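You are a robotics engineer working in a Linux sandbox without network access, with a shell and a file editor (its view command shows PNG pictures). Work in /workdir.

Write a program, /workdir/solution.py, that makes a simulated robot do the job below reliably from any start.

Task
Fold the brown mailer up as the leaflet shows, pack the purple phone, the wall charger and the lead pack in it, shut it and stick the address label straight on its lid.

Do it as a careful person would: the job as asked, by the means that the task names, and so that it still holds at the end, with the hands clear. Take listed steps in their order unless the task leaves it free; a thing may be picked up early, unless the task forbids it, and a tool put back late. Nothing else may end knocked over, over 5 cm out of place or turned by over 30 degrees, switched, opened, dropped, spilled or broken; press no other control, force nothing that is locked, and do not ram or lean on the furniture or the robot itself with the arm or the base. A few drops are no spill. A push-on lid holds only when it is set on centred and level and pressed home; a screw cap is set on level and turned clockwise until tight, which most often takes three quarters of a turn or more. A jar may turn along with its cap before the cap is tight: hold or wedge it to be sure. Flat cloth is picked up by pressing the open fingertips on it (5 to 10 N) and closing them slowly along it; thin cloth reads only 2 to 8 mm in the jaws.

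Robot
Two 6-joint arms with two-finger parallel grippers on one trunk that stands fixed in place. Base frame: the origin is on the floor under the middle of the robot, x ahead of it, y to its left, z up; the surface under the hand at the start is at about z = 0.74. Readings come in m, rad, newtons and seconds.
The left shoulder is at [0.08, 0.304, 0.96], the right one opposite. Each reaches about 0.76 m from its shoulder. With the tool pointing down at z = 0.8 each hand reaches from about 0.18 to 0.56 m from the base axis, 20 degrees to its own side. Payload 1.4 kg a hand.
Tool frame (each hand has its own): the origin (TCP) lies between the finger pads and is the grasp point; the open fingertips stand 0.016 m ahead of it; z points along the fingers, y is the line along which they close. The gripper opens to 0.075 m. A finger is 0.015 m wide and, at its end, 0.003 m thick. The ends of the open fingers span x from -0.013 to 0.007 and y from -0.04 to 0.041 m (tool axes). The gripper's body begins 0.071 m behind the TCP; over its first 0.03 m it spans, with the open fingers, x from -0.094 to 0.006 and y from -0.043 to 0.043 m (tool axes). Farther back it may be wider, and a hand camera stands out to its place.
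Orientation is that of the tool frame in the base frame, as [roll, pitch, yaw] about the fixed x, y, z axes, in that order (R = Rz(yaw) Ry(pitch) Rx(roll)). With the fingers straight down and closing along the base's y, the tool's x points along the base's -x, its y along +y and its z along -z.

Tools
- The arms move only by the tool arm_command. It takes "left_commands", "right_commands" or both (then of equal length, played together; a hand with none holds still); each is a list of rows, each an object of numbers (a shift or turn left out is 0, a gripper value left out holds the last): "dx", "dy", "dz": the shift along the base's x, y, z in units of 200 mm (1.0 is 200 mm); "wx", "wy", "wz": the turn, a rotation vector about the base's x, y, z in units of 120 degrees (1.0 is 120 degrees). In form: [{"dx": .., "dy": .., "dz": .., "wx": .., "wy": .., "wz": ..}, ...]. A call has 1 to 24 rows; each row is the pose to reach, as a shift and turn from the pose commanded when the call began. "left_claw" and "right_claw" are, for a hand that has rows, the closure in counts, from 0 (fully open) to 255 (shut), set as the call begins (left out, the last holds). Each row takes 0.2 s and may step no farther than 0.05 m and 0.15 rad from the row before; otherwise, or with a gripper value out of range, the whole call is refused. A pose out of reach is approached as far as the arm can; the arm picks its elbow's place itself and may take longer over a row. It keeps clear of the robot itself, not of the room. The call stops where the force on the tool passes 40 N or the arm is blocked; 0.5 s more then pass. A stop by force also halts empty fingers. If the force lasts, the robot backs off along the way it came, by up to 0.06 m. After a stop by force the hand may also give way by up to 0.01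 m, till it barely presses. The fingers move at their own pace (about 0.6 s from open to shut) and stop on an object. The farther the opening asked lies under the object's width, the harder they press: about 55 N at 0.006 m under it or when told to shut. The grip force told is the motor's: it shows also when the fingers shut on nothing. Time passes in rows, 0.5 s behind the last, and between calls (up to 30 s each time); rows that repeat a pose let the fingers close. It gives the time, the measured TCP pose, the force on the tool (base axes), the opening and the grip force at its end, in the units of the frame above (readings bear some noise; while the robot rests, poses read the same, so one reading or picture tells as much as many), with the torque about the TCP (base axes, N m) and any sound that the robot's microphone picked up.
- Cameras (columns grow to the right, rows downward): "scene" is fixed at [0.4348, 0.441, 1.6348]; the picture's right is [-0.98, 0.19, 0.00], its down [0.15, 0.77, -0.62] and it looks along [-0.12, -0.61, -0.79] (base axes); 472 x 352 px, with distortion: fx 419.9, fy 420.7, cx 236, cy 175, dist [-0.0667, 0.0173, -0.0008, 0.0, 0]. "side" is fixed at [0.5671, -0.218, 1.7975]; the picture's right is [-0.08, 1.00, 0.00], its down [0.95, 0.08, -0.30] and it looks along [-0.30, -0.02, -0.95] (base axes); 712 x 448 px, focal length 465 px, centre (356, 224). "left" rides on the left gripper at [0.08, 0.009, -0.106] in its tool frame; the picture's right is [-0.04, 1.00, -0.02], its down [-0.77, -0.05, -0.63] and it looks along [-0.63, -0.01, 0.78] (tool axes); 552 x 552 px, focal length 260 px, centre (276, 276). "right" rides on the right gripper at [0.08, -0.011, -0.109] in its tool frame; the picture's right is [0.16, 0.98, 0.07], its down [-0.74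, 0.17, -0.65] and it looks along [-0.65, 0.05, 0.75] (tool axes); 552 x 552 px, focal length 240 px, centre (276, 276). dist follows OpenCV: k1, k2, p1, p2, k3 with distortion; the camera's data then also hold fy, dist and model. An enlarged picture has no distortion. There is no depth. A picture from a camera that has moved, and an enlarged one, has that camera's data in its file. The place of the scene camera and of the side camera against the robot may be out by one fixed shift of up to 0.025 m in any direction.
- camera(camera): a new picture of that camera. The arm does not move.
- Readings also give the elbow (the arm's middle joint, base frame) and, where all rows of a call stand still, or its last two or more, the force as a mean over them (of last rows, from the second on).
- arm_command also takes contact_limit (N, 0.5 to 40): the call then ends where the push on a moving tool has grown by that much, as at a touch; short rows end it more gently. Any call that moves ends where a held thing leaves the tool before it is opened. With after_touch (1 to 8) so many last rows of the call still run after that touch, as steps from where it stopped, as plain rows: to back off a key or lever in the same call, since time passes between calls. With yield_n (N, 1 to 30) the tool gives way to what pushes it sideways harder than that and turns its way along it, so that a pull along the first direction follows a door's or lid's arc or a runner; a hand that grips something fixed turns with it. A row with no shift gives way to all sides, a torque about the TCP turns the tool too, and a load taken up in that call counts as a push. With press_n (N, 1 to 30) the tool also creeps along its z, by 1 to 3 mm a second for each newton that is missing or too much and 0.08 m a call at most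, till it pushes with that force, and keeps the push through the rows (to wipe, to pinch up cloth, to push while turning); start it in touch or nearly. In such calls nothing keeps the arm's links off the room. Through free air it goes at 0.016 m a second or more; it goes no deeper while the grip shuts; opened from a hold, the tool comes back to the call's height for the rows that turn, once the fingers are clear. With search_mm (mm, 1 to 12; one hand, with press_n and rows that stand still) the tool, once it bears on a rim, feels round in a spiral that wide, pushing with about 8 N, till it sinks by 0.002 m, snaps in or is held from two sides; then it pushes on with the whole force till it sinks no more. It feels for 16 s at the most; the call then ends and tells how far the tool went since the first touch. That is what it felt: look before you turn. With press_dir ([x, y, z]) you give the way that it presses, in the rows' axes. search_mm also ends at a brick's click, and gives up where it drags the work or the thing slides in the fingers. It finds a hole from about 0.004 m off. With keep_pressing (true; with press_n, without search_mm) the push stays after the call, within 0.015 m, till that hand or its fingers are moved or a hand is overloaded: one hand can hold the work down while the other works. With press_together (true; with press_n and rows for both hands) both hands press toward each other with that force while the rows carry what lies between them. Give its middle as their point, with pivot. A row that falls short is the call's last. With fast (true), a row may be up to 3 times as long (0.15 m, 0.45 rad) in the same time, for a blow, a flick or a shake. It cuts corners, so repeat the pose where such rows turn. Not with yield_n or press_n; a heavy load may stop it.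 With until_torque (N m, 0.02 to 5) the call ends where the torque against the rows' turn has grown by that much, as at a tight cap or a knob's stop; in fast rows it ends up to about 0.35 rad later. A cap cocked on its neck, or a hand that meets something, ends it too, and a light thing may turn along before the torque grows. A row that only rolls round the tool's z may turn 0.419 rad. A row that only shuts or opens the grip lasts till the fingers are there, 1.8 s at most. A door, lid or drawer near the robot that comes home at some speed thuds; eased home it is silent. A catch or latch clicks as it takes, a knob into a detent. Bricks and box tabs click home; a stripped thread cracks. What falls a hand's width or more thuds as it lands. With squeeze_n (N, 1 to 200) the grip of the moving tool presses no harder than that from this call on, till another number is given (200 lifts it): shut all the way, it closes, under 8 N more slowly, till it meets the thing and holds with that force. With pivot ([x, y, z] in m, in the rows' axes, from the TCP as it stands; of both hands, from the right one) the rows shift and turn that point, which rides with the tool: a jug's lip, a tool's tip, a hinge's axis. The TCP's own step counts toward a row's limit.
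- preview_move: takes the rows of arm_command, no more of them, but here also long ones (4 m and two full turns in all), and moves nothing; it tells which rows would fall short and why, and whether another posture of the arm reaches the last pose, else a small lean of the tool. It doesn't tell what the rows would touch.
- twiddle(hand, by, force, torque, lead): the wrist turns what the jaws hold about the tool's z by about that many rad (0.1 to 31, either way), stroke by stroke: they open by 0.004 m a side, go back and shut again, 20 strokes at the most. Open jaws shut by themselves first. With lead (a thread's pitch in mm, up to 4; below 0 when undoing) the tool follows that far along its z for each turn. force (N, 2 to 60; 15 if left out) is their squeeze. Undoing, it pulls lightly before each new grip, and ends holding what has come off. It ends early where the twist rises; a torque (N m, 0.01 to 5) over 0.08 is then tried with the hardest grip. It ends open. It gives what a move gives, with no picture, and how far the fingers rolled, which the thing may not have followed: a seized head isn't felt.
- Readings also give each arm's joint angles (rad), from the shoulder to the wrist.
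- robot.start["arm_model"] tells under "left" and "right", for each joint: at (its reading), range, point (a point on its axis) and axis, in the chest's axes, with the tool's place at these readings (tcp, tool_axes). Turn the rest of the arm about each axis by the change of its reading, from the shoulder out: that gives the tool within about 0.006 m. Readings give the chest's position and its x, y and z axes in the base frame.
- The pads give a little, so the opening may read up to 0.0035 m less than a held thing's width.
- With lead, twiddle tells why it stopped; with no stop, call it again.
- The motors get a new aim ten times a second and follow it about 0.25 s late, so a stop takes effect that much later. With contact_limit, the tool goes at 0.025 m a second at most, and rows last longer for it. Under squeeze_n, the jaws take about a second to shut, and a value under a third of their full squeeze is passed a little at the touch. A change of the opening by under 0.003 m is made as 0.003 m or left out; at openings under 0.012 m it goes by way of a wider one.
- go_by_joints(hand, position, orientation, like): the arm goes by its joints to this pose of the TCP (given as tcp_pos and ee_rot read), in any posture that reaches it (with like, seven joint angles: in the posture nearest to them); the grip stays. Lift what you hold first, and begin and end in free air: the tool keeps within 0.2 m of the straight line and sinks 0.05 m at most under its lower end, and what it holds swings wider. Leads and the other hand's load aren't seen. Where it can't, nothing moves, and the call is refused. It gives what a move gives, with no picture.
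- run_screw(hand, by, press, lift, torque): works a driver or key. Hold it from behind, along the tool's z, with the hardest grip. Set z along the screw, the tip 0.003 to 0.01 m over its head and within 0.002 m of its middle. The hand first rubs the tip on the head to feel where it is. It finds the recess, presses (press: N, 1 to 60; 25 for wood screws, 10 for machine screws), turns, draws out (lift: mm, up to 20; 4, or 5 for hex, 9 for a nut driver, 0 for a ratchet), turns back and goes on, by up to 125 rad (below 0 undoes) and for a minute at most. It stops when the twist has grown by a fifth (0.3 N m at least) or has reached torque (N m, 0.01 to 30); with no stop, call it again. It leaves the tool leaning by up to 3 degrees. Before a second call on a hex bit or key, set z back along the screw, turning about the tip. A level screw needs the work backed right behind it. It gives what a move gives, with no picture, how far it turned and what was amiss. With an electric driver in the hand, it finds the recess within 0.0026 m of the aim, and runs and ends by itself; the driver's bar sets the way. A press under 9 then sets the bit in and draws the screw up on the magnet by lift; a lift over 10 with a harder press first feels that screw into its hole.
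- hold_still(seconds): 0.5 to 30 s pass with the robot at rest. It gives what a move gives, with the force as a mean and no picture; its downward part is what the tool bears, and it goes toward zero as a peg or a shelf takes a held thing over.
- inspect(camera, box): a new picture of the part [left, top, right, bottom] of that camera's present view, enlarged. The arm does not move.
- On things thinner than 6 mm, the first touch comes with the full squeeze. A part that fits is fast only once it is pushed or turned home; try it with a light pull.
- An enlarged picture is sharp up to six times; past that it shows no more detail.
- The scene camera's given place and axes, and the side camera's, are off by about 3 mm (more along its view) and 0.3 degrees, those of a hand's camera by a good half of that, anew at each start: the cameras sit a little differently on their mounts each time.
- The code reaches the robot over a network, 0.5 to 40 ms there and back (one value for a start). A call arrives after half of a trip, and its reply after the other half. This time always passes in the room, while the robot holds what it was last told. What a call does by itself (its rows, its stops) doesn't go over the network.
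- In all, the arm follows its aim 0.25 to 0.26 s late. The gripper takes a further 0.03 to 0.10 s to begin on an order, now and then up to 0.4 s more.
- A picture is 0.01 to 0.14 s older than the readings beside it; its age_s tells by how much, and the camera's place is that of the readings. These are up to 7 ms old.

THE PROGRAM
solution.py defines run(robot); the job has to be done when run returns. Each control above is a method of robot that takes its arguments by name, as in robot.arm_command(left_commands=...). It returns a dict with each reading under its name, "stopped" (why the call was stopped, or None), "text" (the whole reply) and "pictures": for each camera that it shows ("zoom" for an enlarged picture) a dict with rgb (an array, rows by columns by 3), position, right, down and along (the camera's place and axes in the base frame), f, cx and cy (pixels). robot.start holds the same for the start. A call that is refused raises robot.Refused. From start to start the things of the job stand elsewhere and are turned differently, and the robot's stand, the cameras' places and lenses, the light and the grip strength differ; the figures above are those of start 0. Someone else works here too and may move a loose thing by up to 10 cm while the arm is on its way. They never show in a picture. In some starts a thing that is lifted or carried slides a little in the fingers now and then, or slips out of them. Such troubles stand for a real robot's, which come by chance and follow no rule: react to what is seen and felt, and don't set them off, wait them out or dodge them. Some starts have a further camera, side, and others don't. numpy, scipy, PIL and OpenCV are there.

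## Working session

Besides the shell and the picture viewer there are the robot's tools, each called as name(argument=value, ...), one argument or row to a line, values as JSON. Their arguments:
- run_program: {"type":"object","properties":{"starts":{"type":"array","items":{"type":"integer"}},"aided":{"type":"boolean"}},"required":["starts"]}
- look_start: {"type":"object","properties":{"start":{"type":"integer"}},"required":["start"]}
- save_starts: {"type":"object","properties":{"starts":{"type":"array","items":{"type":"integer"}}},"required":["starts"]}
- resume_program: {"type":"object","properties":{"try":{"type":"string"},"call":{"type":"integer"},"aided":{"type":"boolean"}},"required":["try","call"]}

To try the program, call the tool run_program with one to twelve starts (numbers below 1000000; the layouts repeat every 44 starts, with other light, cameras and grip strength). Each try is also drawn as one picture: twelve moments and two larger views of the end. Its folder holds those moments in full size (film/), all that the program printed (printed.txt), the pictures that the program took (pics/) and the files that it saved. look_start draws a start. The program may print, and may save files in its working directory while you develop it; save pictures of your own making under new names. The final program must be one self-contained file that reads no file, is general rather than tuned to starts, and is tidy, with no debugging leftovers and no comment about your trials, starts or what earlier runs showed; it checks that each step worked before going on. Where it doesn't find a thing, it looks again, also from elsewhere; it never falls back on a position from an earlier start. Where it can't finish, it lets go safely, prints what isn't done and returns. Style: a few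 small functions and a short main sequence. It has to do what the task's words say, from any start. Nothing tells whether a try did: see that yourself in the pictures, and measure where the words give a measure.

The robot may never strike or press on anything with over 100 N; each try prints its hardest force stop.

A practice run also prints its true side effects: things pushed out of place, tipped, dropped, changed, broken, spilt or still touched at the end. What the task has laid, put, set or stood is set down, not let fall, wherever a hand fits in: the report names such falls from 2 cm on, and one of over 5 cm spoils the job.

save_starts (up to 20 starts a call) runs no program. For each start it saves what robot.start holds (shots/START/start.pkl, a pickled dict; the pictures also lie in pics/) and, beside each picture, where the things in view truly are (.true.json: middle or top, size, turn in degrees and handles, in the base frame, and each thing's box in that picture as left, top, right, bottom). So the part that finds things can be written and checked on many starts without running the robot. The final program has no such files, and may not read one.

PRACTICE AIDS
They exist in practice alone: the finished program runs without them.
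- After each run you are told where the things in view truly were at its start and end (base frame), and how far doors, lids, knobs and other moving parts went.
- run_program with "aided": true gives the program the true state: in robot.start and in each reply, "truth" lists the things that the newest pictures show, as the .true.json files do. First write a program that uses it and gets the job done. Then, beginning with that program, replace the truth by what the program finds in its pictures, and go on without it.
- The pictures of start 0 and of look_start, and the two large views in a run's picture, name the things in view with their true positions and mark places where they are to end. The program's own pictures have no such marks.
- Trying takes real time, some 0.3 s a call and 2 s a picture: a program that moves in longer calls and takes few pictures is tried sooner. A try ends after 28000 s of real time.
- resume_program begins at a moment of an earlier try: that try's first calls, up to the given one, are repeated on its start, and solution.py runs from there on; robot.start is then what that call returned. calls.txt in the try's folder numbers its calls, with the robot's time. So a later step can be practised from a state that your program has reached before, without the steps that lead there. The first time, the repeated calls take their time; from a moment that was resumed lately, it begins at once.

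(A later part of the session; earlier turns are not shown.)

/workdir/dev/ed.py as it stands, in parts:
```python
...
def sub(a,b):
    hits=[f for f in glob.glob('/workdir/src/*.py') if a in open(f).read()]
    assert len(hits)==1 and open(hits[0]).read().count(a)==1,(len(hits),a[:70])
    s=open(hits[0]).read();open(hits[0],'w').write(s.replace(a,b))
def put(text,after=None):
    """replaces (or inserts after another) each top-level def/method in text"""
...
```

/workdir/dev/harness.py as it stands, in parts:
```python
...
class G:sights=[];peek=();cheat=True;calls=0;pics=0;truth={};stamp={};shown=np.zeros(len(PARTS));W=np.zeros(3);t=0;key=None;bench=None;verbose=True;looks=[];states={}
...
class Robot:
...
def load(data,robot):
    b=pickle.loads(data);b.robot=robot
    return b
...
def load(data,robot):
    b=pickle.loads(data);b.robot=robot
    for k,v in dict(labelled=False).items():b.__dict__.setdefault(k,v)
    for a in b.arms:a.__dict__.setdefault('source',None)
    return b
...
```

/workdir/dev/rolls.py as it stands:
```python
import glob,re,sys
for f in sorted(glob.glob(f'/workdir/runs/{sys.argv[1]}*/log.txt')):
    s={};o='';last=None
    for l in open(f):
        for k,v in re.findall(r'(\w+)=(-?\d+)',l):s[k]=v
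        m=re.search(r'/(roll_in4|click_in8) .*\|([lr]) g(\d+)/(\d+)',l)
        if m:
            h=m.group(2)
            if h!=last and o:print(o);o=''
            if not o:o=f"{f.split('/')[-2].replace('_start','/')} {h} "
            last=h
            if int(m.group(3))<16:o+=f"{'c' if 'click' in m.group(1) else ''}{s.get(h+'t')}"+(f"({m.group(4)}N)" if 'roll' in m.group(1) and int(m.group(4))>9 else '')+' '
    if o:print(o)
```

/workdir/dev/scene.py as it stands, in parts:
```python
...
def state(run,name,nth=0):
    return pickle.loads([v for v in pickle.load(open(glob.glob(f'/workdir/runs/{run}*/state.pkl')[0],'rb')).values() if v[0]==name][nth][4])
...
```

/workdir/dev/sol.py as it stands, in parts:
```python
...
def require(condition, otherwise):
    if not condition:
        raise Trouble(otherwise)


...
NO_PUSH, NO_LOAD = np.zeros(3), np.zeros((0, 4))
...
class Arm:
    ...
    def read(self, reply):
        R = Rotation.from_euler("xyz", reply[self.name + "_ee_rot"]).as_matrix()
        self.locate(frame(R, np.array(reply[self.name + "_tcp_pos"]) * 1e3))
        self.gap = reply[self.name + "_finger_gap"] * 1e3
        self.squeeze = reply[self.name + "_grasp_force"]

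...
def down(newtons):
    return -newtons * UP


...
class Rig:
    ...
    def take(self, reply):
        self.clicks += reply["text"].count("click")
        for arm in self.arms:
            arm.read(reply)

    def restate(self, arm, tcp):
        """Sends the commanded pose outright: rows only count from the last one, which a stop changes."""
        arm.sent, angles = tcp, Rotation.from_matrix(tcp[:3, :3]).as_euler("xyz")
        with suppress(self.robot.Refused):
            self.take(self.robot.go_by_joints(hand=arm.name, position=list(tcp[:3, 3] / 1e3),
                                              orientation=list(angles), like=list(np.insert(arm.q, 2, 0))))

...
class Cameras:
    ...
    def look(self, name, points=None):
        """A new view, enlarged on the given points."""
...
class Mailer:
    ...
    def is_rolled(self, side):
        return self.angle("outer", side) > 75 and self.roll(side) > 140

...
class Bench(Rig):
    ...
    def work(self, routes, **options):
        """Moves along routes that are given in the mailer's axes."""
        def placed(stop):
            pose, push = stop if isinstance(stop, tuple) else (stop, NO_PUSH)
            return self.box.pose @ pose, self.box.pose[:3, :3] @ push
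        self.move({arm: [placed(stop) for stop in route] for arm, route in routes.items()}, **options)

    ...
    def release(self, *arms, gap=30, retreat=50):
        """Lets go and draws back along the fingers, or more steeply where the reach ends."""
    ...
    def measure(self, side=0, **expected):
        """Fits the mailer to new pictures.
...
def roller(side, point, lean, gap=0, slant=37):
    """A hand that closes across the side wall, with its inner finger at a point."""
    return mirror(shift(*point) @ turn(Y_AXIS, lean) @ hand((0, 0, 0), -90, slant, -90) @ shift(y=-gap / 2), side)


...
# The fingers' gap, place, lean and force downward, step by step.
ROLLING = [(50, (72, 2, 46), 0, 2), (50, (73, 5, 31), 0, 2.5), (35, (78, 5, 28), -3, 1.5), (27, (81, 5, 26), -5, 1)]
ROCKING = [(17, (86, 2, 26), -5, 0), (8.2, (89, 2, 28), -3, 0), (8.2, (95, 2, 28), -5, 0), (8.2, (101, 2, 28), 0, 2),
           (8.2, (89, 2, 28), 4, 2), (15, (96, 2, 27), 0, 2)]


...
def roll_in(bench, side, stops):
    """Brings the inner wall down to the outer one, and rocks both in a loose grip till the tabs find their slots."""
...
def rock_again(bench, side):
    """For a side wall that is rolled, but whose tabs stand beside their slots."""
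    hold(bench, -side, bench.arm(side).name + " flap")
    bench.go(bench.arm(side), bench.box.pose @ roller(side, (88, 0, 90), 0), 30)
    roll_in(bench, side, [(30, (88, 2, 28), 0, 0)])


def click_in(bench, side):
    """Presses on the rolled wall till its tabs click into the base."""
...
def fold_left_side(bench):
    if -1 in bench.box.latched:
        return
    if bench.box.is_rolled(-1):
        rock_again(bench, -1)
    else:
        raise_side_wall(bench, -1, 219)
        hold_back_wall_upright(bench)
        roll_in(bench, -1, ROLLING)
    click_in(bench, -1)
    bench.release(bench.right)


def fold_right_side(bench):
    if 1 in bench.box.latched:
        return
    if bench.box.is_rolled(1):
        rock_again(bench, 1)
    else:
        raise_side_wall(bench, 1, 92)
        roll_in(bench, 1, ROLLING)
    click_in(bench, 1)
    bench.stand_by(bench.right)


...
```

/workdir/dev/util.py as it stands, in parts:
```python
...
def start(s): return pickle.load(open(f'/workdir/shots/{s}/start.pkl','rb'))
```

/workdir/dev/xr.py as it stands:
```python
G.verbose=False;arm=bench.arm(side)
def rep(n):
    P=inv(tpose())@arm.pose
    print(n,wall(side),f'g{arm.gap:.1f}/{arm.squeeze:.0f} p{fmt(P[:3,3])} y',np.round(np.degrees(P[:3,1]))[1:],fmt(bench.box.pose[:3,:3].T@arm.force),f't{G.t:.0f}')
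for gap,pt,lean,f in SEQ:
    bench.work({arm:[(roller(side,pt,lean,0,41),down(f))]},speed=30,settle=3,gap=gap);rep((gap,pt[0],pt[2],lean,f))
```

resume_program(
  try="107_start338",
  call=265,
  aided=true,
)

```text
start 338: the program ran to its end; ended at 527 s after 90 calls; force stops 0; side effects: mailer right back ear is still touched; mailer right dust is still touched; picture: runs/113_start338/film.png
truly, at the start (base frame, m): brown mailer middle [0.235, 0.097, 0.74], turned -80.0 degrees; purple phone middle [0.491, 0.331, 0.746], turned -79.0 degrees; brown mailer inside top [0.239, 0.098, 0.741], turned -80.0 degrees; wall charger middle [0.25, 0.412, 0.747], turned 158.0 degrees; lead pack middle [0.392, 0.44, 0.747], turned 106.0 degrees; address label middle [0.402, -0.199, 0.814], turned -60.0 degrees; brown mailer right outer wall middle [0.256, -0.023, 0.74], turned to -0.0 degrees (shut 90.0, open 0.0); brown mailer right wall top middle [0.262, -0.056, 0.74], turned to 0.0 degrees (shut 90.0, open 0.0); brown mailer right back ear middle [0.339, 0.001, 0.74], turned to 0.0 degrees (shut 90.0, open 0.0); brown mailer right inner wall middle [0.268, -0.088, 0.74], turned to 0.0 degrees (shut 90.0, open 0.0); brown mailer right front ear middle [0.171, -0.029, 0.74], turned to -0.0 degrees (shut 90.0, open 0.0); brown mailer back wall middle [0.321, 0.112, 0.74], turned to -0.0 degrees (shut 90.0, open 0.0); brown mailer right lid wing middle [0.425, 0.023, 0.74], turned to 0.0 degrees (shut 90.0, open 0.0); brown mailer front wall middle [0.15, 0.082, 0.74], turned to -0.0 degrees (shut 90.0, open 0.0); brown mailer left inner wall middle [0.203, 0.282, 0.74], turned to 0.0 degrees (shut 90.0, open 0.0); brown mailer lid middle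 [0.406, 0.127, 0.74], turned to -0.0 degrees (shut 90.0, open 0.0)
truly, at the end (base frame, m): brown mailer middle [0.453, 0.186, 0.74], turned -91.0 degrees; purple phone middle [0.499, 0.46, 0.746], turned -138.0 degrees; brown mailer inside top [0.457, 0.186, 0.741], turned -91.0 degrees; wall charger middle [0.25, 0.413, 0.747], turned 157.0 degrees; lead pack middle [0.39, 0.44, 0.747], turned 106.0 degrees; address label middle [0.402, -0.199, 0.814], turned -60.0 degrees; brown mailer left outer wall middle [0.455, 0.277, 0.772], turned to 89.7 degrees (shut 90.0, open 0.0); brown mailer left inner wall middle [0.455, 0.272, 0.773], turned to 105.6 degrees (shut 90.0, open 0.0); brown mailer left front ear middle [0.421, 0.275, 0.772], turned to 89.5 degrees (shut 90.0, open 0.0); brown mailer right back ear middle [0.509, 0.072, 0.769], turned to -1.6 degrees (shut 90.0, open 0.0); brown mailer left wall top middle [0.455, 0.275, 0.803], turned to 73.2 degrees (shut 90.0, open 0.0); brown mailer left back ear middle [0.487, 0.274, 0.771], turned to 89.5 degrees (shut 90.0, open 0.0); brown mailer right lid wing middle [0.514, 0.079, 0.858], turned to -0.1 degrees (shut 90.0, open 0.0); brown mailer right outer wall middle [0.451, 0.064, 0.74], turned to 0.6 degrees (shut 90.0, open 0.0); brown mailer right wall top middle [0.45, 0.031, 0.74], turned to 1.2 degrees (shut 90.0, open 0.0); brown mailer right inner wall middle [0.449, -0.002, 0.742], turned to 1.2 degrees (shut 90.0, open 0.0)
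truly, parts that move: brown mailer right outer wall turns from 90 (shut) to 0 (open) degrees: -0 at the start, -0 to 1.9 on the way, 0.6 at the end; brown mailer right wall top turns from 90 (shut) to 0 (open) degrees: 0 at the start, 0 to 2.3 on the way, 1.2 at the end; brown mailer right back ear turns from 90 (shut) to 0 (open) degrees: 0 at the start, -4.9 to 0.5 on the way, -1.6 at the end; brown mailer right inner wall turns from 90 (shut) to 0 (open) degrees: 0 at the start, -0.1 to 2 on the way, 1.2 at the end; brown mailer right front ear turns from 90 (shut) to 0 (open) degrees: -0 at the start, -1.2 to -0 on the way, -1.2 at the end; brown mailer back wall turns from 90 (shut) to 0 (open) degrees: -0 at the start, -0 to 82.2 on the way, 70.6 at the end; brown mailer right lid wing turns from 90 (shut) to 0 (open) degrees: 0 at the start, -0.4 to 1.4 on the way, -0.1 at the end; brown mailer front wall turns from 90 (shut) to 0 (open) degrees: -0 at the start, -0 to 91.9 on the way, 86 at the end
```

```bash
cd /workdir && cat runs/113_*/log.txt | grep -v "^#" | cut -c1-220 | head -40
```

```text
resumed 107_start338 raise_back_wall 265 0.24
o90.4 t103.5 i53.2 tab 61.6 4.7 fe90.0 be90.0
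== #346 EXP 'x1' t515 [448 184 -91] 
  ! stopped in row 4 (left hand): the held thing left the tool; the commanded pose is now the measured one
(17, 86, 26, -5, 0) o90.4 t85.8 i82.3 tab 73.2 2.6 fe90.0 be90.0 g16.1/3 p-85 -4 25 y [-2.  4.] -0 -3 4 t518
  ! stopped in row 2 (left hand): the held thing left the tool; the commanded pose is now the measured one
(11, 88, 27, -3, 0) o89.6 t73.6 i104.1 tab 83.7 2.4 fe89.5 be89.5 g11.2/0 p-89 -5 26 y [-2.  3.] 0 -1 2 t520
(7.5, 89, 27, -2, 0) o89.7 t75.8 i104.5 tab 86.5 2.2 fe89.5 be89.5 g6.8/2 p-89 -5 25 y [-2.  2.] -0 -1 2 t521
(4.4, 89, 27, -2, 0) o90.3 t75.2 i105.1 tab 86.5 2.2 fe89.8 be89.8 g6.1/18 p-89 -6 25 y [-1.  2.] -0 -0 1 t523
(7.6, 89, 27, -2, 0) o89.7 t74.2 i104.8 tab 85.1 2.3 fe89.5 be89.5 g8.4/1 p-90 -6 25 y [-1.  2.] -0 0 -0 t524
(11, 89, 27, -2, 0) o89.7 t73.2 i105.7 tab 85.0 2.4 fe89.5 be89.5 g11.4/0 p-91 -7 25 y [-1.  2.] -0 0 -0 t525
(17, 89, 27, 0, 0) o89.7 t73.2 i105.6 tab 84.9 2.4 fe89.5 be89.5 g17.5/0 p-92 -5 26 y [-2.  0.] 0 -1 1 t527
== #355 EXP 'x2' t527 [449 182 -91] 
```

```bash
cd /workdir && cat > dev/x2.py <<'E'
side=-1
SEQ=[(17,(86,2,26),-5,0),(11,(88,2,27),-3,0),(7.3,(89,2,27),-2,0),(7.3,(89,2,27),-2,3),(7.3,(89,2,26),2,3),(7.3,(89,2,24),0,3),(11,(89,2,25),0,1),(17,(89,2,27),0,0)]
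exec(open('/workdir/dev/xr.py').read())
bench.release(arm, retreat=0)
bench.work({arm: [roller(side, (88, 0, 90), 0)]});rep('up')
G.verbose=True
click_in(bench,side);rep('click')
E
./do "EXP 'x2'"
```

```text
(no output)
```

resume_program(
  try="113_start338",
  call=346,
  aided=true,
)

```text
start 338: the program ran to its end; ended at 544 s after 20 calls; force stops 0; side effects: mailer right back ear is still touched; picture: runs/114_start338/film.png
truly, at the start (base frame, m): brown mailer middle [0.235, 0.097, 0.74], turned -80.0 degrees; purple phone middle [0.491, 0.331, 0.746], turned -79.0 degrees; brown mailer inside top [0.239, 0.098, 0.741], turned -80.0 degrees; wall charger middle [0.25, 0.412, 0.747], turned 158.0 degrees; lead pack middle [0.392, 0.44, 0.747], turned 106.0 degrees; address label middle [0.402, -0.199, 0.814], turned -60.0 degrees; brown mailer right outer wall middle [0.256, -0.023, 0.74], turned to -0.0 degrees (shut 90.0, open 0.0); brown mailer right wall top middle [0.262, -0.056, 0.74], turned to 0.0 degrees (shut 90.0, open 0.0); brown mailer right back ear middle [0.339, 0.001, 0.74], turned to 0.0 degrees (shut 90.0, open 0.0); brown mailer right inner wall middle [0.268, -0.088, 0.74], turned to 0.0 degrees (shut 90.0, open 0.0); brown mailer right front ear middle [0.171, -0.029, 0.74], turned to -0.0 degrees (shut 90.0, open 0.0); brown mailer back wall middle [0.321, 0.112, 0.74], turned to -0.0 degrees (shut 90.0, open 0.0); brown mailer right lid wing middle [0.425, 0.023, 0.74], turned to 0.0 degrees (shut 90.0, open 0.0); brown mailer front wall middle [0.15, 0.082, 0.74], turned to -0.0 degrees (shut 90.0, open 0.0); brown mailer left inner wall middle [0.203, 0.282, 0.74], turned to 0.0 degrees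 (shut 90.0, open 0.0); brown mailer lid middle [0.406, 0.127, 0.74], turned to -0.0 degrees (shut 90.0, open 0.0)
truly, at the end (base frame, m): brown mailer middle [0.453, 0.185, 0.74], turned -91.0 degrees; purple phone middle [0.499, 0.46, 0.746], turned -138.0 degrees; brown mailer inside top [0.457, 0.185, 0.741], turned -91.0 degrees; wall charger middle [0.25, 0.413, 0.747], turned 157.0 degrees; lead pack middle [0.39, 0.44, 0.747], turned 106.0 degrees; address label middle [0.402, -0.199, 0.814], turned -60.0 degrees; brown mailer right back ear middle [0.509, 0.072, 0.769], turned to -0.9 degrees (shut 90.0, open 0.0); brown mailer left wall top middle [0.454, 0.274, 0.802], turned to 88.4 degrees (shut 90.0, open 0.0); brown mailer right lid wing middle [0.514, 0.079, 0.858], turned to 0.0 degrees (shut 90.0, open 0.0); brown mailer right outer wall middle [0.451, 0.063, 0.74], turned to 0.6 degrees (shut 90.0, open 0.0); brown mailer left inner wall middle [0.454, 0.271, 0.772], turned to 90.9 degrees (shut 90.0, open 0.0); brown mailer left front ear middle [0.421, 0.274, 0.771], turned to 89.5 degrees (shut 90.0, open 0.0); brown mailer left outer wall middle [0.454, 0.276, 0.771], turned to 89.5 degrees (shut 90.0, open 0.0); brown mailer right wall top middle [0.451, 0.03, 0.741], turned to 1.2 degrees (shut 90.0, open 0.0); brown mailer left lid wing middle [0.519, 0.29, 0.858], turned to -8.0 degrees (shut 90.0, open 0.0); brown mailer left back ear middle [0.486, 0.274, 0.77], turned to 89.5 degrees (shut 90.0, open 0.0)
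truly, parts that move: brown mailer right outer wall turns from 90 (shut) to 0 (open) degrees: -0 at the start, -0 to 1.9 on the way, 0.6 at the end; brown mailer right wall top turns from 90 (shut) to 0 (open) degrees: 0 at the start, 0 to 2.3 on the way, 1.2 at the end; brown mailer right back ear turns from 90 (shut) to 0 (open) degrees: 0 at the start, -4.9 to 0.5 on the way, -0.9 at the end; brown mailer right inner wall turns from 90 (shut) to 0 (open) degrees: 0 at the start, -0.1 to 2 on the way, 1.2 at the end; brown mailer right front ear turns from 90 (shut) to 0 (open) degrees: -0 at the start, -1.2 to -0 on the way, -1.2 at the end; brown mailer back wall turns from 90 (shut) to 0 (open) degrees: -0 at the start, -0 to 82.2 on the way, 70.6 at the end; brown mailer right lid wing turns from 90 (shut) to 0 (open) degrees: 0 at the start, -0.4 to 1.4 on the way, 0 at the end; brown mailer front wall turns from 90 (shut) to 0 (open) degrees: -0 at the start, -0 to 91.9 on the way, 86 at the end
```

```bash
cd /workdir && cat runs/114_*/log.txt | cut -c1-220 | head -40
```

```text
resumed 113_start338 EXP 'x1' 346 0.18
  ! stopped in row 4 (left hand): the held thing left the tool; the commanded pose is now the measured one
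(17, 86, 26, -5, 0) o90.4 t85.9 i82.3 tab 73.3 2.5 fe90.0 be90.0 g16.1/4 p-85 -4 25 y [-2.  4.] -0 -2 4 t518
  ! stopped in row 2 (left hand): the held thing left the tool; the commanded pose is now the measured one
(11, 88, 27, -3, 0) o89.6 t74.3 i103.7 tab 84.0 2.4 fe89.5 be89.5 g11.2/1 p-90 -6 26 y [-2.  2.] -0 -2 2 t520
(7.3, 89, 27, -2, 0) o89.7 t77.1 i103.2 tab 86.4 2.1 fe89.5 be89.5 g7.0/2 p-89 -6 25 y [-2.  2.] -0 -0 0 t521
(7.3, 89, 27, -2, 3) o89.6 t86.3 i94.1 tab 86.4 1.3 fe89.5 be89.5 g6.8/2 p-89 -7 24 y [-1.  2.] -0 -1 -1 t523
(7.3, 89, 26, 2, 3) o89.6 t86.6 i93.8 tab 86.4 1.3 fe89.5 be89.5 g7.2/3 p-88 -7 24 y [-1. -2.] -0 0 -3 t524
(7.3, 89, 24, 0, 3) o89.6 t87.2 i93.2 tab 86.4 1.3 fe89.5 be89.5 g6.8/1 p-89 -7 24 y [-1. -0.] -0 2 -5 t526
(11, 89, 25, 0, 1) o89.5 t87.0 i92.3 tab 85.3 1.3 fe89.5 be89.5 g10.8/0 p-90 -8 22 y [-1.  0.] -0 0 -2 t527
(17, 89, 27, 0, 0) o89.5 t87.0 i92.3 tab 85.3 1.3 fe89.5 be89.5 g16.9/0 p-90 -7 25 y [-2.  0.] 0 1 -2 t528
up o89.5 t87.0 i92.3 tab 85.3 1.3 fe89.5 be89.5 g31.0/0 p-91 -7 89 y [-2.  0.] 0 -1 0 t532
#364 /click_in6 |l g0/42 f0 0 0 p-89 -17 71
  ! heard: click, click
#365 /click_in7 li=91 |l g0/42 f-1 1 -7 p-87 -25 60
#366 /click_in8 [449 181 -91] |l g0/42 f0 0 0 p-89 -16 90
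click o89.5 t88.4 i90.9 tab 85.2 1.2 fe89.5 be89.5 g0.0/42 p-89 -16 90 y [57.  8.] -0 -0 -0 t544
== #366 EXP 'x2' t544 [449 181 -91] 
```

```bash
cd /workdir && ./py - <<'E'
from ed import *
sub("""ROCKING = [(17, (86, 2, 26), -5, 0), (8.2, (89, 2, 28), -3, 0), (8.2, (95, 2, 28), -5, 0), (8.2, (101, 2, 28), 0, 2),
           (8.2, (89, 2, 28), 4, 2), (15, (96, 2, 27), 0, 2)]
""","")
sub("""ROLLING = [(50, (72, 2, 46), 0, 2), (50, (73, 5, 31), 0, 2.5), (35, (78, 5, 28), -3, 1.5), (27, (81, 5, 26), -5, 1)]""",
"""ROLLING = [(50, (72, 2, 46), 0, 2), (50, (73, 5, 31), 0, 2.5), (35, (78, 5, 28), -3, 1.5), (27, (81, 5, 26), -5, 1),
           (17, (86, 2, 26), -5, 0), (11, (88, 2, 27), -3, 0)]""")
put('''def roll_in(bench, side, stops, nip):
    """Brings the inner wall down to the outer one, and rocks both in a light nip till the tabs find their slots."""
    arm = bench.arm(side)
    rocking = [(nip, (89, 2, 27), -2, 0), (nip, (89, 2, 27), -2, 3), (nip, (89, 2, 26), 2, 4), (11, (89, 2, 25), 0, 1)]
    for gap, point, lean, force in stops + rocking:
        bench.work({arm: [(roller(side, point, lean, 0, 41), down(force))]}, speed=30, settle=3, gap=gap)
    bench.release(arm, retreat=0)
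    bench.work({arm: [roller(side, (88, 0, 90), 0)]})
    bench.measure(side, outer=(90, 50), top=(90, 50), inner=(90, 55))
    require(bench.box.is_rolled(side), f"the {arm.name} side wall does not stay rolled in")
''')
sub("roll_in(bench, side, [(30, (88, 2, 28), 0, 0)])","roll_in(bench, side, [(30, (88, 2, 28), 0, 0), ROLLING[-1]], 5.6)")
sub("roll_in(bench, -1, ROLLING)","roll_in(bench, -1, ROLLING, 6.8)")
sub("roll_in(bench, 1, ROLLING)","roll_in(bench, 1, ROLLING, 6.8)")
E
sed -i 's/roll_in4/roll_in5/' dev/rolls.py
./do "fold_left_side;fold_right_side"
```

```text
(no output)
```

resume_program(
  try="107_start317",
  call=326,
  aided=true,
)

```text
start 317: the program ran to its end; ended at 587 s after 98 calls; force stops 0; side effects: mailer right back ear is still touched; picture: runs/115_start317/film.png
truly, at the start (base frame, m): brown mailer middle [0.357, 0.018, 0.745], turned -107.0 degrees; purple phone middle [0.411, 0.258, 0.753], turned -94.0 degrees; brown mailer inside top [0.361, 0.017, 0.746], turned -107.0 degrees; wall charger middle [0.671, 0.123, 0.752], turned 64.0 degrees; lead pack middle [0.581, 0.159, 0.752], turned -170.0 degrees; address label middle [0.462, -0.362, 0.819], turned -66.0 degrees; brown mailer right wall top middle [0.311, -0.13, 0.745], turned to -0.0 degrees (shut 90.0, open 0.0); brown mailer right outer wall middle [0.321, -0.098, 0.745], turned to -0.0 degrees (shut 90.0, open 0.0); brown mailer right inner wall middle [0.301, -0.161, 0.745], turned to -0.0 degrees (shut 90.0, open 0.0); brown mailer right front ear middle [0.242, -0.064, 0.745], turned to -0.0 degrees (shut 90.0, open 0.0); brown mailer right back ear middle [0.405, -0.115, 0.745], turned to -0.0 degrees (shut 90.0, open 0.0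); brown mailer front wall middle [0.274, 0.044, 0.745], turned to 0.0 degrees (shut 90.0, open 0.0); brown mailer back wall middle [0.44, -0.007, 0.745], turned to -0.0 degrees (shut 90.0, open 0.0); brown mailer right lid wing middle [0.492, -0.134, 0.745], turned to 0.0 degrees (shut 90.0, open 0.0); brown mailer lid middle [0.522, -0.033, 0.745], turned to -0.0 degrees (shut 90.0, open 0.0); label feeder middle [0.499, -0.346, 0.782], turned -66.0 degrees
truly, at the end (base frame, m): brown mailer middle [0.384, 0.05, 0.745], turned -84.0 degrees; purple phone middle [0.276, -0.29, 0.752], turned -164.0 degrees; brown mailer inside top [0.388, 0.051, 0.746], turned -84.0 degrees; wall charger middle [0.364, 0.318, 0.752], turned 165.0 degrees; lead pack middle [0.514, 0.267, 0.752], turned 164.0 degrees; address label middle [0.462, -0.362, 0.819], turned -66.0 degrees; brown mailer right back ear middle [0.451, -0.056, 0.775], turned to -0.0 degrees (shut 90.0, open 0.0); brown mailer left inner wall middle [0.374, 0.15, 0.809], turned to 62.5 degrees (shut 90.0, open 0.0); brown mailer left lid wing middle [0.429, 0.161, 0.863], turned to -7.2 degrees (shut 90.0, open 0.0); brown mailer left wall top middle [0.371, 0.179, 0.796], turned to 45.6 degrees (shut 90.0, open 0.0); brown mailer right lid wing middle [0.448, -0.049, 0.863], turned to 0.4 degrees (shut 90.0, open 0.0); brown mailer right outer wall middle [0.397, -0.071, 0.746], turned to 0.7 degrees (shut 90.0, open 0.0); brown mailer right wall top middle [0.401, -0.104, 0.746], turned to 1.2 degrees (shut 90.0, open 0.0); brown mailer left front ear middle [0.342, 0.136, 0.777], turned to 88.0 degrees (shut 90.0, open 0.0); brown mailer left outer wall middle [0.373, 0.16, 0.77], turned to 51.4 degrees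 (shut 90.0, open 0.0); brown mailer left back ear middle [0.405, 0.142, 0.774], turned to 88.7 degrees (shut 90.0, open 0.0)
truly, parts that move: brown mailer right wall top turns from 90 (shut) to 0 (open) degrees: -0 at the start, -0 to 2.5 on the way, 1.2 at the end; brown mailer right outer wall turns from 90 (shut) to 0 (open) degrees: -0 at the start, -0 to 1.9 on the way, 0.7 at the end; brown mailer right inner wall turns from 90 (shut) to 0 (open) degrees: -0 at the start, -0 to 2 on the way, 1.2 at the end; brown mailer right front ear turns from 90 (shut) to 0 (open) degrees: -0 at the start, -1.2 to -0 on the way, -1.2 at the end; brown mailer right back ear turns from 90 (shut) to 0 (open) degrees: -0 at the start, -5.6 to 0.1 on the way, -0 at the end; brown mailer front wall turns from 90 (shut) to 0 (open) degrees: 0 at the start, 0 to 91.9 on the way, 85.8 at the end; brown mailer back wall turns from 90 (shut) to 0 (open) degrees: -0 at the start, -0 to 82.6 on the way, 68.9 at the end; brown mailer right lid wing turns from 90 (shut) to 0 (open) degrees: 0 at the start, 0 to 1.3 on the way, 0.4 at the end
```

```bash
cd /workdir && ./sum; ./py dev/rolls.py 115
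```

```text
## 115_start317: 
TROUBLE 424 the left side wall did not click in
115/317 l 71 71 71 71 71 c64 c57 c46 c46 
```

```bash
cd /workdir && ./last 317 385 424 115
```

```text
#385 hold_back_8 lbe=90 lt=56 |r g1/57 f0 1 -5 p117 55 35
#389 hold_back_9 LOOK7 [386 47 -84] : e1 -1 -1 lfe-5 lbe+9 q0.72 ~B89
#390 roll_in5 F=86 lt=75 li=46 |l g50/0 f-1 0 -1 p-67 1 42
#391 roll_in5 li=62 |l g50/0 f-1 0 -1 p-71 1 24
#392 roll_in5 li=72 |l g35/0 f-1 1 -2 p-73 1 22
#393 roll_in5 [386 46 -84] lt=80 li=78 |l g28/0 f0 2 -2 p-79 3 21
#394 roll_in5 li=88 |l g17/1 f0 0 0 p-84 4 23
#395 roll_in5 [387 46 -84] lt=71 li=104 |l g10/0 f0 -1 2 p-86 5 25
#396 roll_in5 [387 46 -85] li=109 |l g6/8 f0 0 0 p-88 3 25
#397 roll_in5 |l g6/7 f0 0 -3 p-88 3 25
#398 roll_in5 [386 46 -84] |l g7/9 f0 -1 -2 p-87 4 23
#399 roll_in5 li=104 |l g10/1 f0 1 -1 p-87 2 23
#400 roll_in6 |l g10/1 f0 1 -1 p-86 2 23
#401 roll_in6 lt=67 li=92 |l g30/1 f0 0 1 p-85 2 24
#402 roll_in6 |l g30/0 f0 0 0 p-84 3 24
#403 roll_in7 li=88 |l g30/0 f0 -1 1 p-87 4 89
#407 roll_in8 LOOK8 [386 46 -84] : e0 -1 -1 lfe-6 lbe+12 lt+16 li-14 q0.73 ~B88 L4
#408 click_in5 go lo=88 lt=58 li=77 |l g30/0 f0 0 1 p-88 -8 89
#410 click_in6 li=74 |l g0/44 f0 0 -1 p-87 -9 70
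#411 click_in7 lt=64 li=63 |l g0/44 f0 0 -7 p-88 -11 63
#412 click_in8 |l g0/45 f0 0 0 p-85 -7 90
#413 click_in5 go lt=58 |l g0/44 f0 0 1 p-88 1 90
#414 click_in6 |l g0/45 f0 0 0 p-88 1 71
#415 click_in7 lt=68 li=50 |l g0/44 f0 1 -11 p-88 -2 63
#416 click_in8 lt=57 li=60 |l g0/44 f0 0 -1 p-86 2 90
#417 click_in5 go lt=54 |l g0/44 f0 0 -1 p-87 -24 91
#418 click_in6 [385 46 -84] |l g0/44 f0 0 0 p-88 -24 70
#419 click_in7 lo=84 lt=64 li=46 |l g0/45 f0 1 -11 p-88 -26 63
#420 click_in8 lo=52 lt=46 li=56 |l g0/44 f0 0 0 p-87 -22 90
#422 click_in6 li=64 |l g0/44 f0 0 -1 p-88 -9 70
#423 click_in7 lfe=92 li=70 |l g0/45 f0 1 -12 p-86 -11 62
#424 click_in8 lfe=88 li=62 |l g0/45 f0 0 0 p-86 -8 90
TROUBLE 424 the left side wall did not click in
```

```bash
cd /workdir && grep -n -A16 "^def roll_in" old/src_106/91_walls.py; grep -h -E "roll_in[4-9] |click_in7|heard" runs/107_start{310,317,318,326,333,338}/log.txt | grep -E "g([0-9]|1[0-6])/|heard" | sed -E 's,^(#[0-9]+) [a-z_]*/,\1 ,; s/ +/ /g' | cut -c1-110 | grep -v "click_in" | head -90
```

```text
239:def roll_in(bench, side):
240-    """Rolls the inner wall down, pinches it to the outer one and rocks it till its tabs find their slots."""
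241-    def stop(point, lean, force):
242-        return {arm: [(roller(side, point, lean, 0, 41), down(force))]}
243-
244-    arm = bench.arm(side)
245-    for gap, *pose in ((50, (72, 2, 46), 0, 2), (50, (73, 5, 31), 0, 2.5), (35, (78, 5, 28), -3, 1.5),
246-                       (27, (81, 5, 26), -5, 1), (17, (86, 2, 25), -5, 0), (9, (89, 2, 27), -3, 0)):
247-        bench.work(stop(*pose), speed=30, settle=3, gap=gap)
248-    bench.grip(0, arm, settle=7, squeeze_n=4)
249-    bench.work(stop((89, 2, 25), -8, 5), speed=30, settle=3)
250-    bench.work(stop((88, 2, 26), -3, 1), speed=30, settle=3, gap=13, squeeze_n=200)
251-    bench.release(arm, retreat=0)
252-    bench.work({arm: [roller(side, (88, 0, 90), 0)]})
253-    bench.measure(side, outer=(90, 50), top=(90, 50), inner=(90, 55))
254-    require(bench.box.is_rolled(side), f"the {arm.name} side wall does not stay rolled in")
255-
#393 roll_in8 [375 -5 -89] lt=84 li=96 |l g8/1 f0 -1 1 p-89 -7 25
#394 roll_in9 |l g6/28 f0 -1 1 p-89 -7 25
 ! heard: click, click
#466 roll_in8 [381 3 -85] rt=73 ri=106 |r g8/1 f0 -1 1 p88 -2 24
#467 roll_in9 |r g6/32 f0 -2 2 p89 -1 24
 ! heard: click, click
#411 roll_in8 [377 46 -87] lt=74 li=104 |l g9/1 f0 -1 1 p-88 2 26
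#412 roll_in9 [377 45 -86] lt=70 li=110 |l g6/26 f0 0 0 p-88 3 26
#670 roll_in8 [380 33 -85] lt=75 li=102 |l g10/0 f0 -1 1 p-88 -3 24
#671 roll_in9 lt=71 li=109 |l g7/7 f0 0 -1 p-88 -3 24
 ! heard: click, click
#753 roll_in8 [371 26 -88] rt=84 ri=96 |r g9/0 f0 -2 2 p89 2 25
#754 roll_in9 [371 25 -88] |r g6/21 f0 -1 1 p88 2 26
 ! heard: click, click
#349 roll_in8 [397 140 -89] lbe=92 lt=83 li=86 |l g16/4 f0 1 -1 p-85 -9 24
#351 roll_in8 [399 138 -89] lbe=90 lt=74 li=104 |l g10/1 f0 0 1 p-89 -9 25
#352 roll_in9 lt=71 li=109 |l g7/6 f-1 -1 1 p-89 -9 26
 ! heard: click, click
#437 roll_in8 [331 202 -80] rfe=93 rt=83 ri=86 |r g16/5 f0 0 -1 p84 0 24
#439 roll_in8 [332 203 -80] rfe=90 rt=74 ri=105 |r g10/0 f0 -1 1 p89 -1 24
#440 roll_in9 [331 203 -80] |r g6/8 f1 0 1 p88 0 24
 ! heard: click, click
#507 roll_in8 [379 5 -91] lt=74 li=104 |l g10/0 f0 -2 3 p-87 5 26
#508 roll_in9 [378 5 -90] lt=70 li=110 |l g6/8 f-1 -1 1 p-87 5 26
 ! heard: click, click
#582 roll_in8 [380 7 -87] rt=73 ri=105 |r g16/0 f0 -1 2 p91 2 25
#583 roll_in8 |r g10/0 f0 0 1 p91 3 25
#584 roll_in9 ri=108 |r g6/20 f0 0 1 p91 3 26
 ! heard: click, click
#474 roll_in8 [356 58 -113] li=95 |l g10/0 f0 -1 2 p-90 -7 23
#475 roll_in9 |l g7/6 f0 0 0 p-89 -7 23
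 ! heard: click, click
#550 roll_in8 [413 142 -69] rt=73 ri=105 |r g16/0 f0 -2 4 p91 2 22
#551 roll_in8 [412 142 -69] |r g9/0 f0 0 0 p89 0 23
#552 roll_in9 |r g6/19 f0 -1 3 p89 1 23
 ! heard: click, click
#348 roll_in8 [442 189 -91] lfe=91 lbe=93 lt=84 li=85 |l g16/4 f0 0 1 p-86 -1 24
#350 roll_in8 [441 191 -92] lbe=90 lt=74 li=105 |l g9/1 f0 -1 2 p-89 -2 24
#351 roll_in9 li=109 |l g6/29 f0 -1 2 p-89 -2 24
```

```bash
cd /workdir && grep -h -E "roll_in(9|10|11|12|13) " runs/10[57]_start*/log.txt | sed -E 's,^(#[0-9]+) [a-z_]*/,\1 ,; s/ +/ /g; s/\[[^]]*\] //' | awk '/roll_in9/{printf "\n"} {sub(/^#[0-9]+ roll_in/,""); sub(/ f.* p-?[0-9]+ -?[0-9]+/," z"); gsub(/\|[lr] /,""); printf "%s; ",$0}' | cut -c1-230
```

```text
9 g6/8 z 26; 10 lt=87 li=93 g9/8 z 26; 11 g13/0 z 21; 12 g13/0 z 21; 12 g30/0 z 22; 12 g30/0 z 22; 13 g30/0 z 89; 
9 ri=108 g6/26 z 26; 10 rt=78 ri=103 g8/35 z 24; 11 rt=84 ri=96 g13/0 z 20; 12 g13/0 z 20; 12 g30/0 z 20; 12 g30/0 z 20; 13 g30/0 z 89; 
9 lt=71 li=109 g6/6 z 25; 10 lt=80 li=100 g10/8 z 25; 11 g13/0 z 20; 12 g13/0 z 20; 12 g30/0 z 20; 12 g30/0 z 19; 13 g30/0 z 90; 
9 g6/34 z 25; 10 lt=88 li=93 g9/7 z 24; 11 g13/0 z 21; 12 g13/0 z 21; 12 g30/0 z 21; 12 g30/0 z 22; 13 g30/0 z 90; 
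9 g6/26 z 22; 10 rt=88 g8/34 z 22; 11 g13/0 z 20; 12 g13/0 z 20; 12 g30/0 z 19; 12 g30/0 z 19; 13 g30/0 z 89; 
9 g6/37 z 26; 10 g7/43 z 25; 11 lt=88 li=92 g13/0 z 22; 12 g13/0 z 23; 12 g30/0 z 23; 12 g30/0 z 23; 13 g30/0 z 90; 
9 g6/35 z 25; 10 rt=89 g8/43 z 25; 11 ri=91 g14/0 z 21; 12 g14/0 z 22; 12 g30/0 z 22; 12 g30/0 z 22; 13 g30/0 z 90; 
9 lt=70 li=110 g6/8 z 26; 10 lt=79 li=102 g9/7 z 25; 11 g13/0 z 23; 12 g13/0 z 23; 12 g30/0 z 21; 12 g30/0 z 22; 13 g30/0 z 90; 
9 g6/20 z 25; 10 rt=88 ri=92 g8/26 z 24; 11 g13/0 z 18; 12 g13/0 z 18; 12 g30/0 z 17; 12 g30/0 z 18; 13 g30/0 z 89; 
9 g7/6 z 25; 10 li=93 g9/8 z 25; 11 g13/0 z 22; 12 g13/0 z 22; 12 g30/0 z 21; 12 g30/0 z 22; 13 g30/0 z 90; 
9 g6/29 z 26; 10 rt=88 g8/37 z 26; 11 ri=92 g13/0 z 19; 12 g13/0 z 19; 12 g30/0 z 18; 12 g30/0 z 19; 13 g30/0 z 89; 
9 g6/28 z 25; 10 lt=88 li=92 g7/34 z 23; 11 g13/0 z 19; 12 g13/0 z 19; 12 g30/0 z 18; 12 g30/0 z 18; 13 g30/0 z 86; 
9 g6/32 z 24; 10 rt=80 ri=101 g7/39 z 24; 11 rt=84 ri=95 g12/0 z 19; 12 g12/0 z 19; 12 g30/0 z 19; 12 g30/0 z 20; 13 g30/0 z 89; 
9 lt=70 li=110 g6/26 z 26; 10 lt=76 li=105 g7/36 z 26; 11 g12/0 z 20; 12 g12/0 z 21; 12 g30/0 z 21; 12 g30/0 z 21; 13 g30/0 z 90; 
9 lt=71 li=109 g7/7 z 24; 10 lt=80 li=100 g9/7 z 23; 11 li=98 g13/0 z 20; 12 g13/0 z 20; 12 g30/0 z 20; 12 g30/0 z 20; 13 g30/0 z 88; 
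9 g6/21 z 26; 10 rt=88 ri=93 g8/29 z 25; 11 g13/0 z 20; 12 g13/0 z 20; 12 g30/0 z 20; 12 g30/0 z 19; 13 g30/0 z 88; 
9 lt=71 li=109 g7/6 z 26; 10 lt=80 li=100 g9/8 z 24; 11 F=84 li=97 g13/0 z 20; 12 g13/0 z 21; 12 g30/0 z 21; 12 g30/0 z 21; 13 g30/0 z 90; 
9 g6/8 z 24; 10 rt=81 ri=99 g9/8 z 23; 11 rt=85 ri=94 g13/0 z 19; 12 g13/1 z 19; 12 g30/0 z 19; 12 g30/0 z 20; 13 g30/0 z 89; 
9 lt=70 li=110 g6/8 z 26; 10 lt=80 li=101 g10/6 z 26; 11 lt=82 li=97 g13/0 z 21; 12 g13/0 z 21; 12 g30/0 z 20; 12 g30/0 z 20; 13 g30/0 z 91; 
9 ri=108 g6/20 z 26; 10 rt=77 ri=104 g8/29 z 24; 11 rt=81 ri=98 g13/0 z 23; 12 g13/0 z 24; 12 g30/0 z 24; 12 g30/0 z 24; 13 g30/0 z 90; 
9 g7/6 z 23; 10 g9/7 z 22; 11 g13/0 z 21; 12 g13/0 z 21; 12 g30/0 z 22; 12 g30/0 z 22; 13 g30/0 z 89; 
9 g6/19 z 23; 10 rt=76 g7/25 z 23; 11 rt=82 ri=97 g13/0 z 17; 12 g13/0 z 18; 12 g30/0 z 18; 12 g30/0 z 18; 13 g30/0 z 88; 
9 li=109 g6/29 z 24; 10 li=106 g7/35 z 23; 11 g14/0 z 18; 12 g14/0 z 19; 12 g30/0 z 19; 12 g30/0 z 18; 13 g30/0 z 89; 
```

```bash
cd /workdir && cat >> dev/harness.py <<'E'
_begin=begin
def begin(robot):
    # /workdir/dev/force = "run statename": borrow that state for a resume in mid-step
    f='/workdir/dev/force'
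    if not os.path.exists(f) or robot.start['t']==0:return _begin(robot)
    run,name=open(f).read().split(None,1);sys.stdout=open('log.txt','w',buffering=1);now=robot.start;robot=Robot(robot)
    _,G.calls,G.W,tr,data=[v for v in pickle.load(open(f'/workdir/runs/{run}/state.pkl','rb')).values() if v[0]==name.strip()][-1]
    G.moved=G.calls;G.truth={**tr,**G.truth};b=load(data,robot);old=[a.q for a in b.arms];b.take(now)
    for a,q in zip(b.arms,old):
        if np.abs(a.q-q).max()>.05:a.wanted=a.aim=a.q;a.push=NO_PUSH;b.restate(a,a.tcp)
    return b
E
echo "115_start317 trouble" > dev/force
cat > dev/x2.py <<'E'
side=-1
SEQ=[(11,(88,2,27),-3,0),(6.8,(89,2,27),-1,0),(6.8,(89,2,26),-7,3),(12.4,(89,2,26),-14,4),(17,(88,2,26),-3,1)]
bench.cameras.look('left');bench.cameras.look('side')
exec(open('/workdir/dev/xr.py').read())
bench.release(arm, retreat=0)
bench.work({arm: [roller(side, (88, 0, 90), 0)]});rep('up')
G.verbose=True
click_in(bench,side);rep('click')
E
./do "EXP 'x2'"
```

```text
(no output)
```

resume_program(
  try="115_start317",
  call=395,
  aided=true,
)

```text
start 317: the program ran to its end; ended at 588 s after 29 calls; force stops 0; side effects: mailer right dust is still touched; mailer right back ear is still touched; picture: runs/116_start317/film.png
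truly, at the start (base frame, m): brown mailer middle [0.357, 0.018, 0.745], turned -107.0 degrees; purple phone middle [0.411, 0.258, 0.753], turned -94.0 degrees; brown mailer inside top [0.361, 0.017, 0.746], turned -107.0 degrees; wall charger middle [0.671, 0.123, 0.752], turned 64.0 degrees; lead pack middle [0.581, 0.159, 0.752], turned -170.0 degrees; address label middle [0.462, -0.362, 0.819], turned -66.0 degrees; brown mailer right wall top middle [0.311, -0.13, 0.745], turned to -0.0 degrees (shut 90.0, open 0.0); brown mailer right outer wall middle [0.321, -0.098, 0.745], turned to -0.0 degrees (shut 90.0, open 0.0); brown mailer right inner wall middle [0.301, -0.161, 0.745], turned to -0.0 degrees (shut 90.0, open 0.0); brown mailer right front ear middle [0.242, -0.064, 0.745], turned to -0.0 degrees (shut 90.0, open 0.0); brown mailer right back ear middle [0.405, -0.115, 0.745], turned to -0.0 degrees (shut 90.0, open 0.0); brown mailer front wall middle [0.274, 0.044, 0.745], turned to 0.0 degrees (shut 90.0, open 0.0); brown mailer back wall middle [0.44, -0.007, 0.745], turned to -0.0 degrees (shut 90.0, open 0.0); brown mailer right lid wing middle [0.492, -0.134, 0.745], turned to 0.0 degrees (shut 90.0, open 0.0); brown mailer lid middle [0.522, -0.033, 0.745], turned to -0.0 degrees (shut 90.0, open 0.0); label feeder middle [0.499, -0.346, 0.782], turned -66.0 degrees
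truly, at the end (base frame, m): brown mailer middle [0.385, 0.05, 0.745], turned -84.0 degrees; purple phone middle [0.276, -0.29, 0.752], turned -164.0 degrees; brown mailer inside top [0.389, 0.051, 0.746], turned -84.0 degrees; wall charger middle [0.364, 0.318, 0.752], turned 165.0 degrees; lead pack middle [0.514, 0.267, 0.752], turned 164.0 degrees; address label middle [0.462, -0.362, 0.819], turned -66.0 degrees; brown mailer right back ear middle [0.451, -0.057, 0.775], turned to -0.3 degrees (shut 90.0, open 0.0); brown mailer left inner wall middle [0.375, 0.15, 0.809], turned to 63.8 degrees (shut 90.0, open 0.0); brown mailer left lid wing middle [0.43, 0.161, 0.864], turned to -7.2 degrees (shut 90.0, open 0.0); brown mailer right lid wing middle [0.449, -0.05, 0.863], turned to -0.2 degrees (shut 90.0, open 0.0); brown mailer left wall top middle [0.372, 0.179, 0.797], turned to 45.5 degrees (shut 90.0, open 0.0); brown mailer right outer wall middle [0.397, -0.071, 0.746], turned to 0.7 degrees (shut 90.0, open 0.0); brown mailer right wall top middle [0.401, -0.104, 0.746], turned to 1.2 degrees (shut 90.0, open 0.0); brown mailer left front ear middle [0.343, 0.136, 0.777], turned to 88.0 degrees (shut 90.0, open 0.0); brown mailer left outer wall middle [0.374, 0.16, 0.77], turned to 51.7 degrees (shut 90.0, open 0.0); brown mailer left back ear middle [0.406, 0.142, 0.774], turned to 88.7 degrees (shut 90.0, open 0.0)
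truly, parts that move: brown mailer right wall top turns from 90 (shut) to 0 (open) degrees: -0 at the start, -0 to 2.5 on the way, 1.2 at the end; brown mailer right outer wall turns from 90 (shut) to 0 (open) degrees: -0 at the start, -0 to 1.9 on the way, 0.7 at the end; brown mailer right inner wall turns from 90 (shut) to 0 (open) degrees: -0 at the start, -0 to 2 on the way, 1.2 at the end; brown mailer right front ear turns from 90 (shut) to 0 (open) degrees: -0 at the start, -1.2 to -0 on the way, -1.2 at the end; brown mailer right back ear turns from 90 (shut) to 0 (open) degrees: -0 at the start, -5.6 to 0.1 on the way, -0.3 at the end; brown mailer front wall turns from 90 (shut) to 0 (open) degrees: 0 at the start, 0 to 91.9 on the way, 85.8 at the end; brown mailer back wall turns from 90 (shut) to 0 (open) degrees: -0 at the start, -0 to 82.6 on the way, 68.9 at the end; brown mailer right lid wing turns from 90 (shut) to 0 (open) degrees: 0 at the start, -0.2 to 1.3 on the way, -0.2 at the end
```

```bash
cd /workdir && cat runs/116_*/log.txt | cut -c1-220 | head -40
```

```text
(11, 88, 27, -3, 0) o90.3 t71.3 i103.8 tab 81.0 2.7 fe89.8 be89.8 g10.5/0 p-86 4 25 y [1. 2.] -0 -1 1 t546
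(6.8, 89, 27, -1, 0) o90.1 t71.3 i108.9 tab 86.5 2.5 fe89.7 be89.7 g6.2/8 p-87 4 25 y [1. 1.] 0 -1 0 t548
(6.8, 89, 26, -7, 3) o90.4 t71.0 i109.1 tab 86.4 2.5 fe90.0 be90.0 g8.2/14 p-89 1 21 y [0. 7.] -0 0 -3 t550
(12.4, 89, 26, -14, 4) o90.4 t71.1 i109.0 tab 86.3 2.5 fe90.0 be90.0 g13.7/9 p-91 -2 18 y [ 0. 13.] -0 -1 1 t551
(17, 88, 26, -3, 1) o90.3 t71.1 i102.0 tab 78.8 2.9 fe89.9 be89.8 g16.8/0 p-87 -1 19 y [0. 2.] -1 -1 2 t553
up o51.6 t45.5 i63.8 tab 70.2 74.4 fe88.0 be88.6 g30.8/0 p-87 3 88 y [ 1. -0.] -0 -1 1 t557
#439 /click_in6 |l g0/45 f0 0 0 p-88 -9 68
#440 /click_in7 li=68 |l g0/44 f0 0 -8 p-85 -11 62
#441 /click_in8 li=64 |l g0/45 f0 0 0 p-86 -8 90
#443 /click_in6 |l g0/44 f0 0 -1 p-88 -1 70
#444 /click_in7 li=70 |l g0/45 f0 1 -10 p-86 -3 62
#445 /click_in8 li=64 |l g0/44 f0 0 0 p-86 3 90
#447 /click_in6 |l g0/45 f0 0 0 p-89 -25 70
#448 /click_in7 li=71 |l g0/45 f-1 1 -11 p-86 -28 62
#449 /click_in8 li=64 |l g0/44 f0 0 -1 p-85 -23 90
#451 /click_in6 |l g0/44 f0 0 0 p-87 -10 71
#452 /click_in7 li=71 |l g0/45 f0 1 -12 p-86 -12 62
#453 /click_in8 li=64 |l g0/45 f0 0 0 p-85 -8 90
TROUBLE 453 the left side wall did not click in
```

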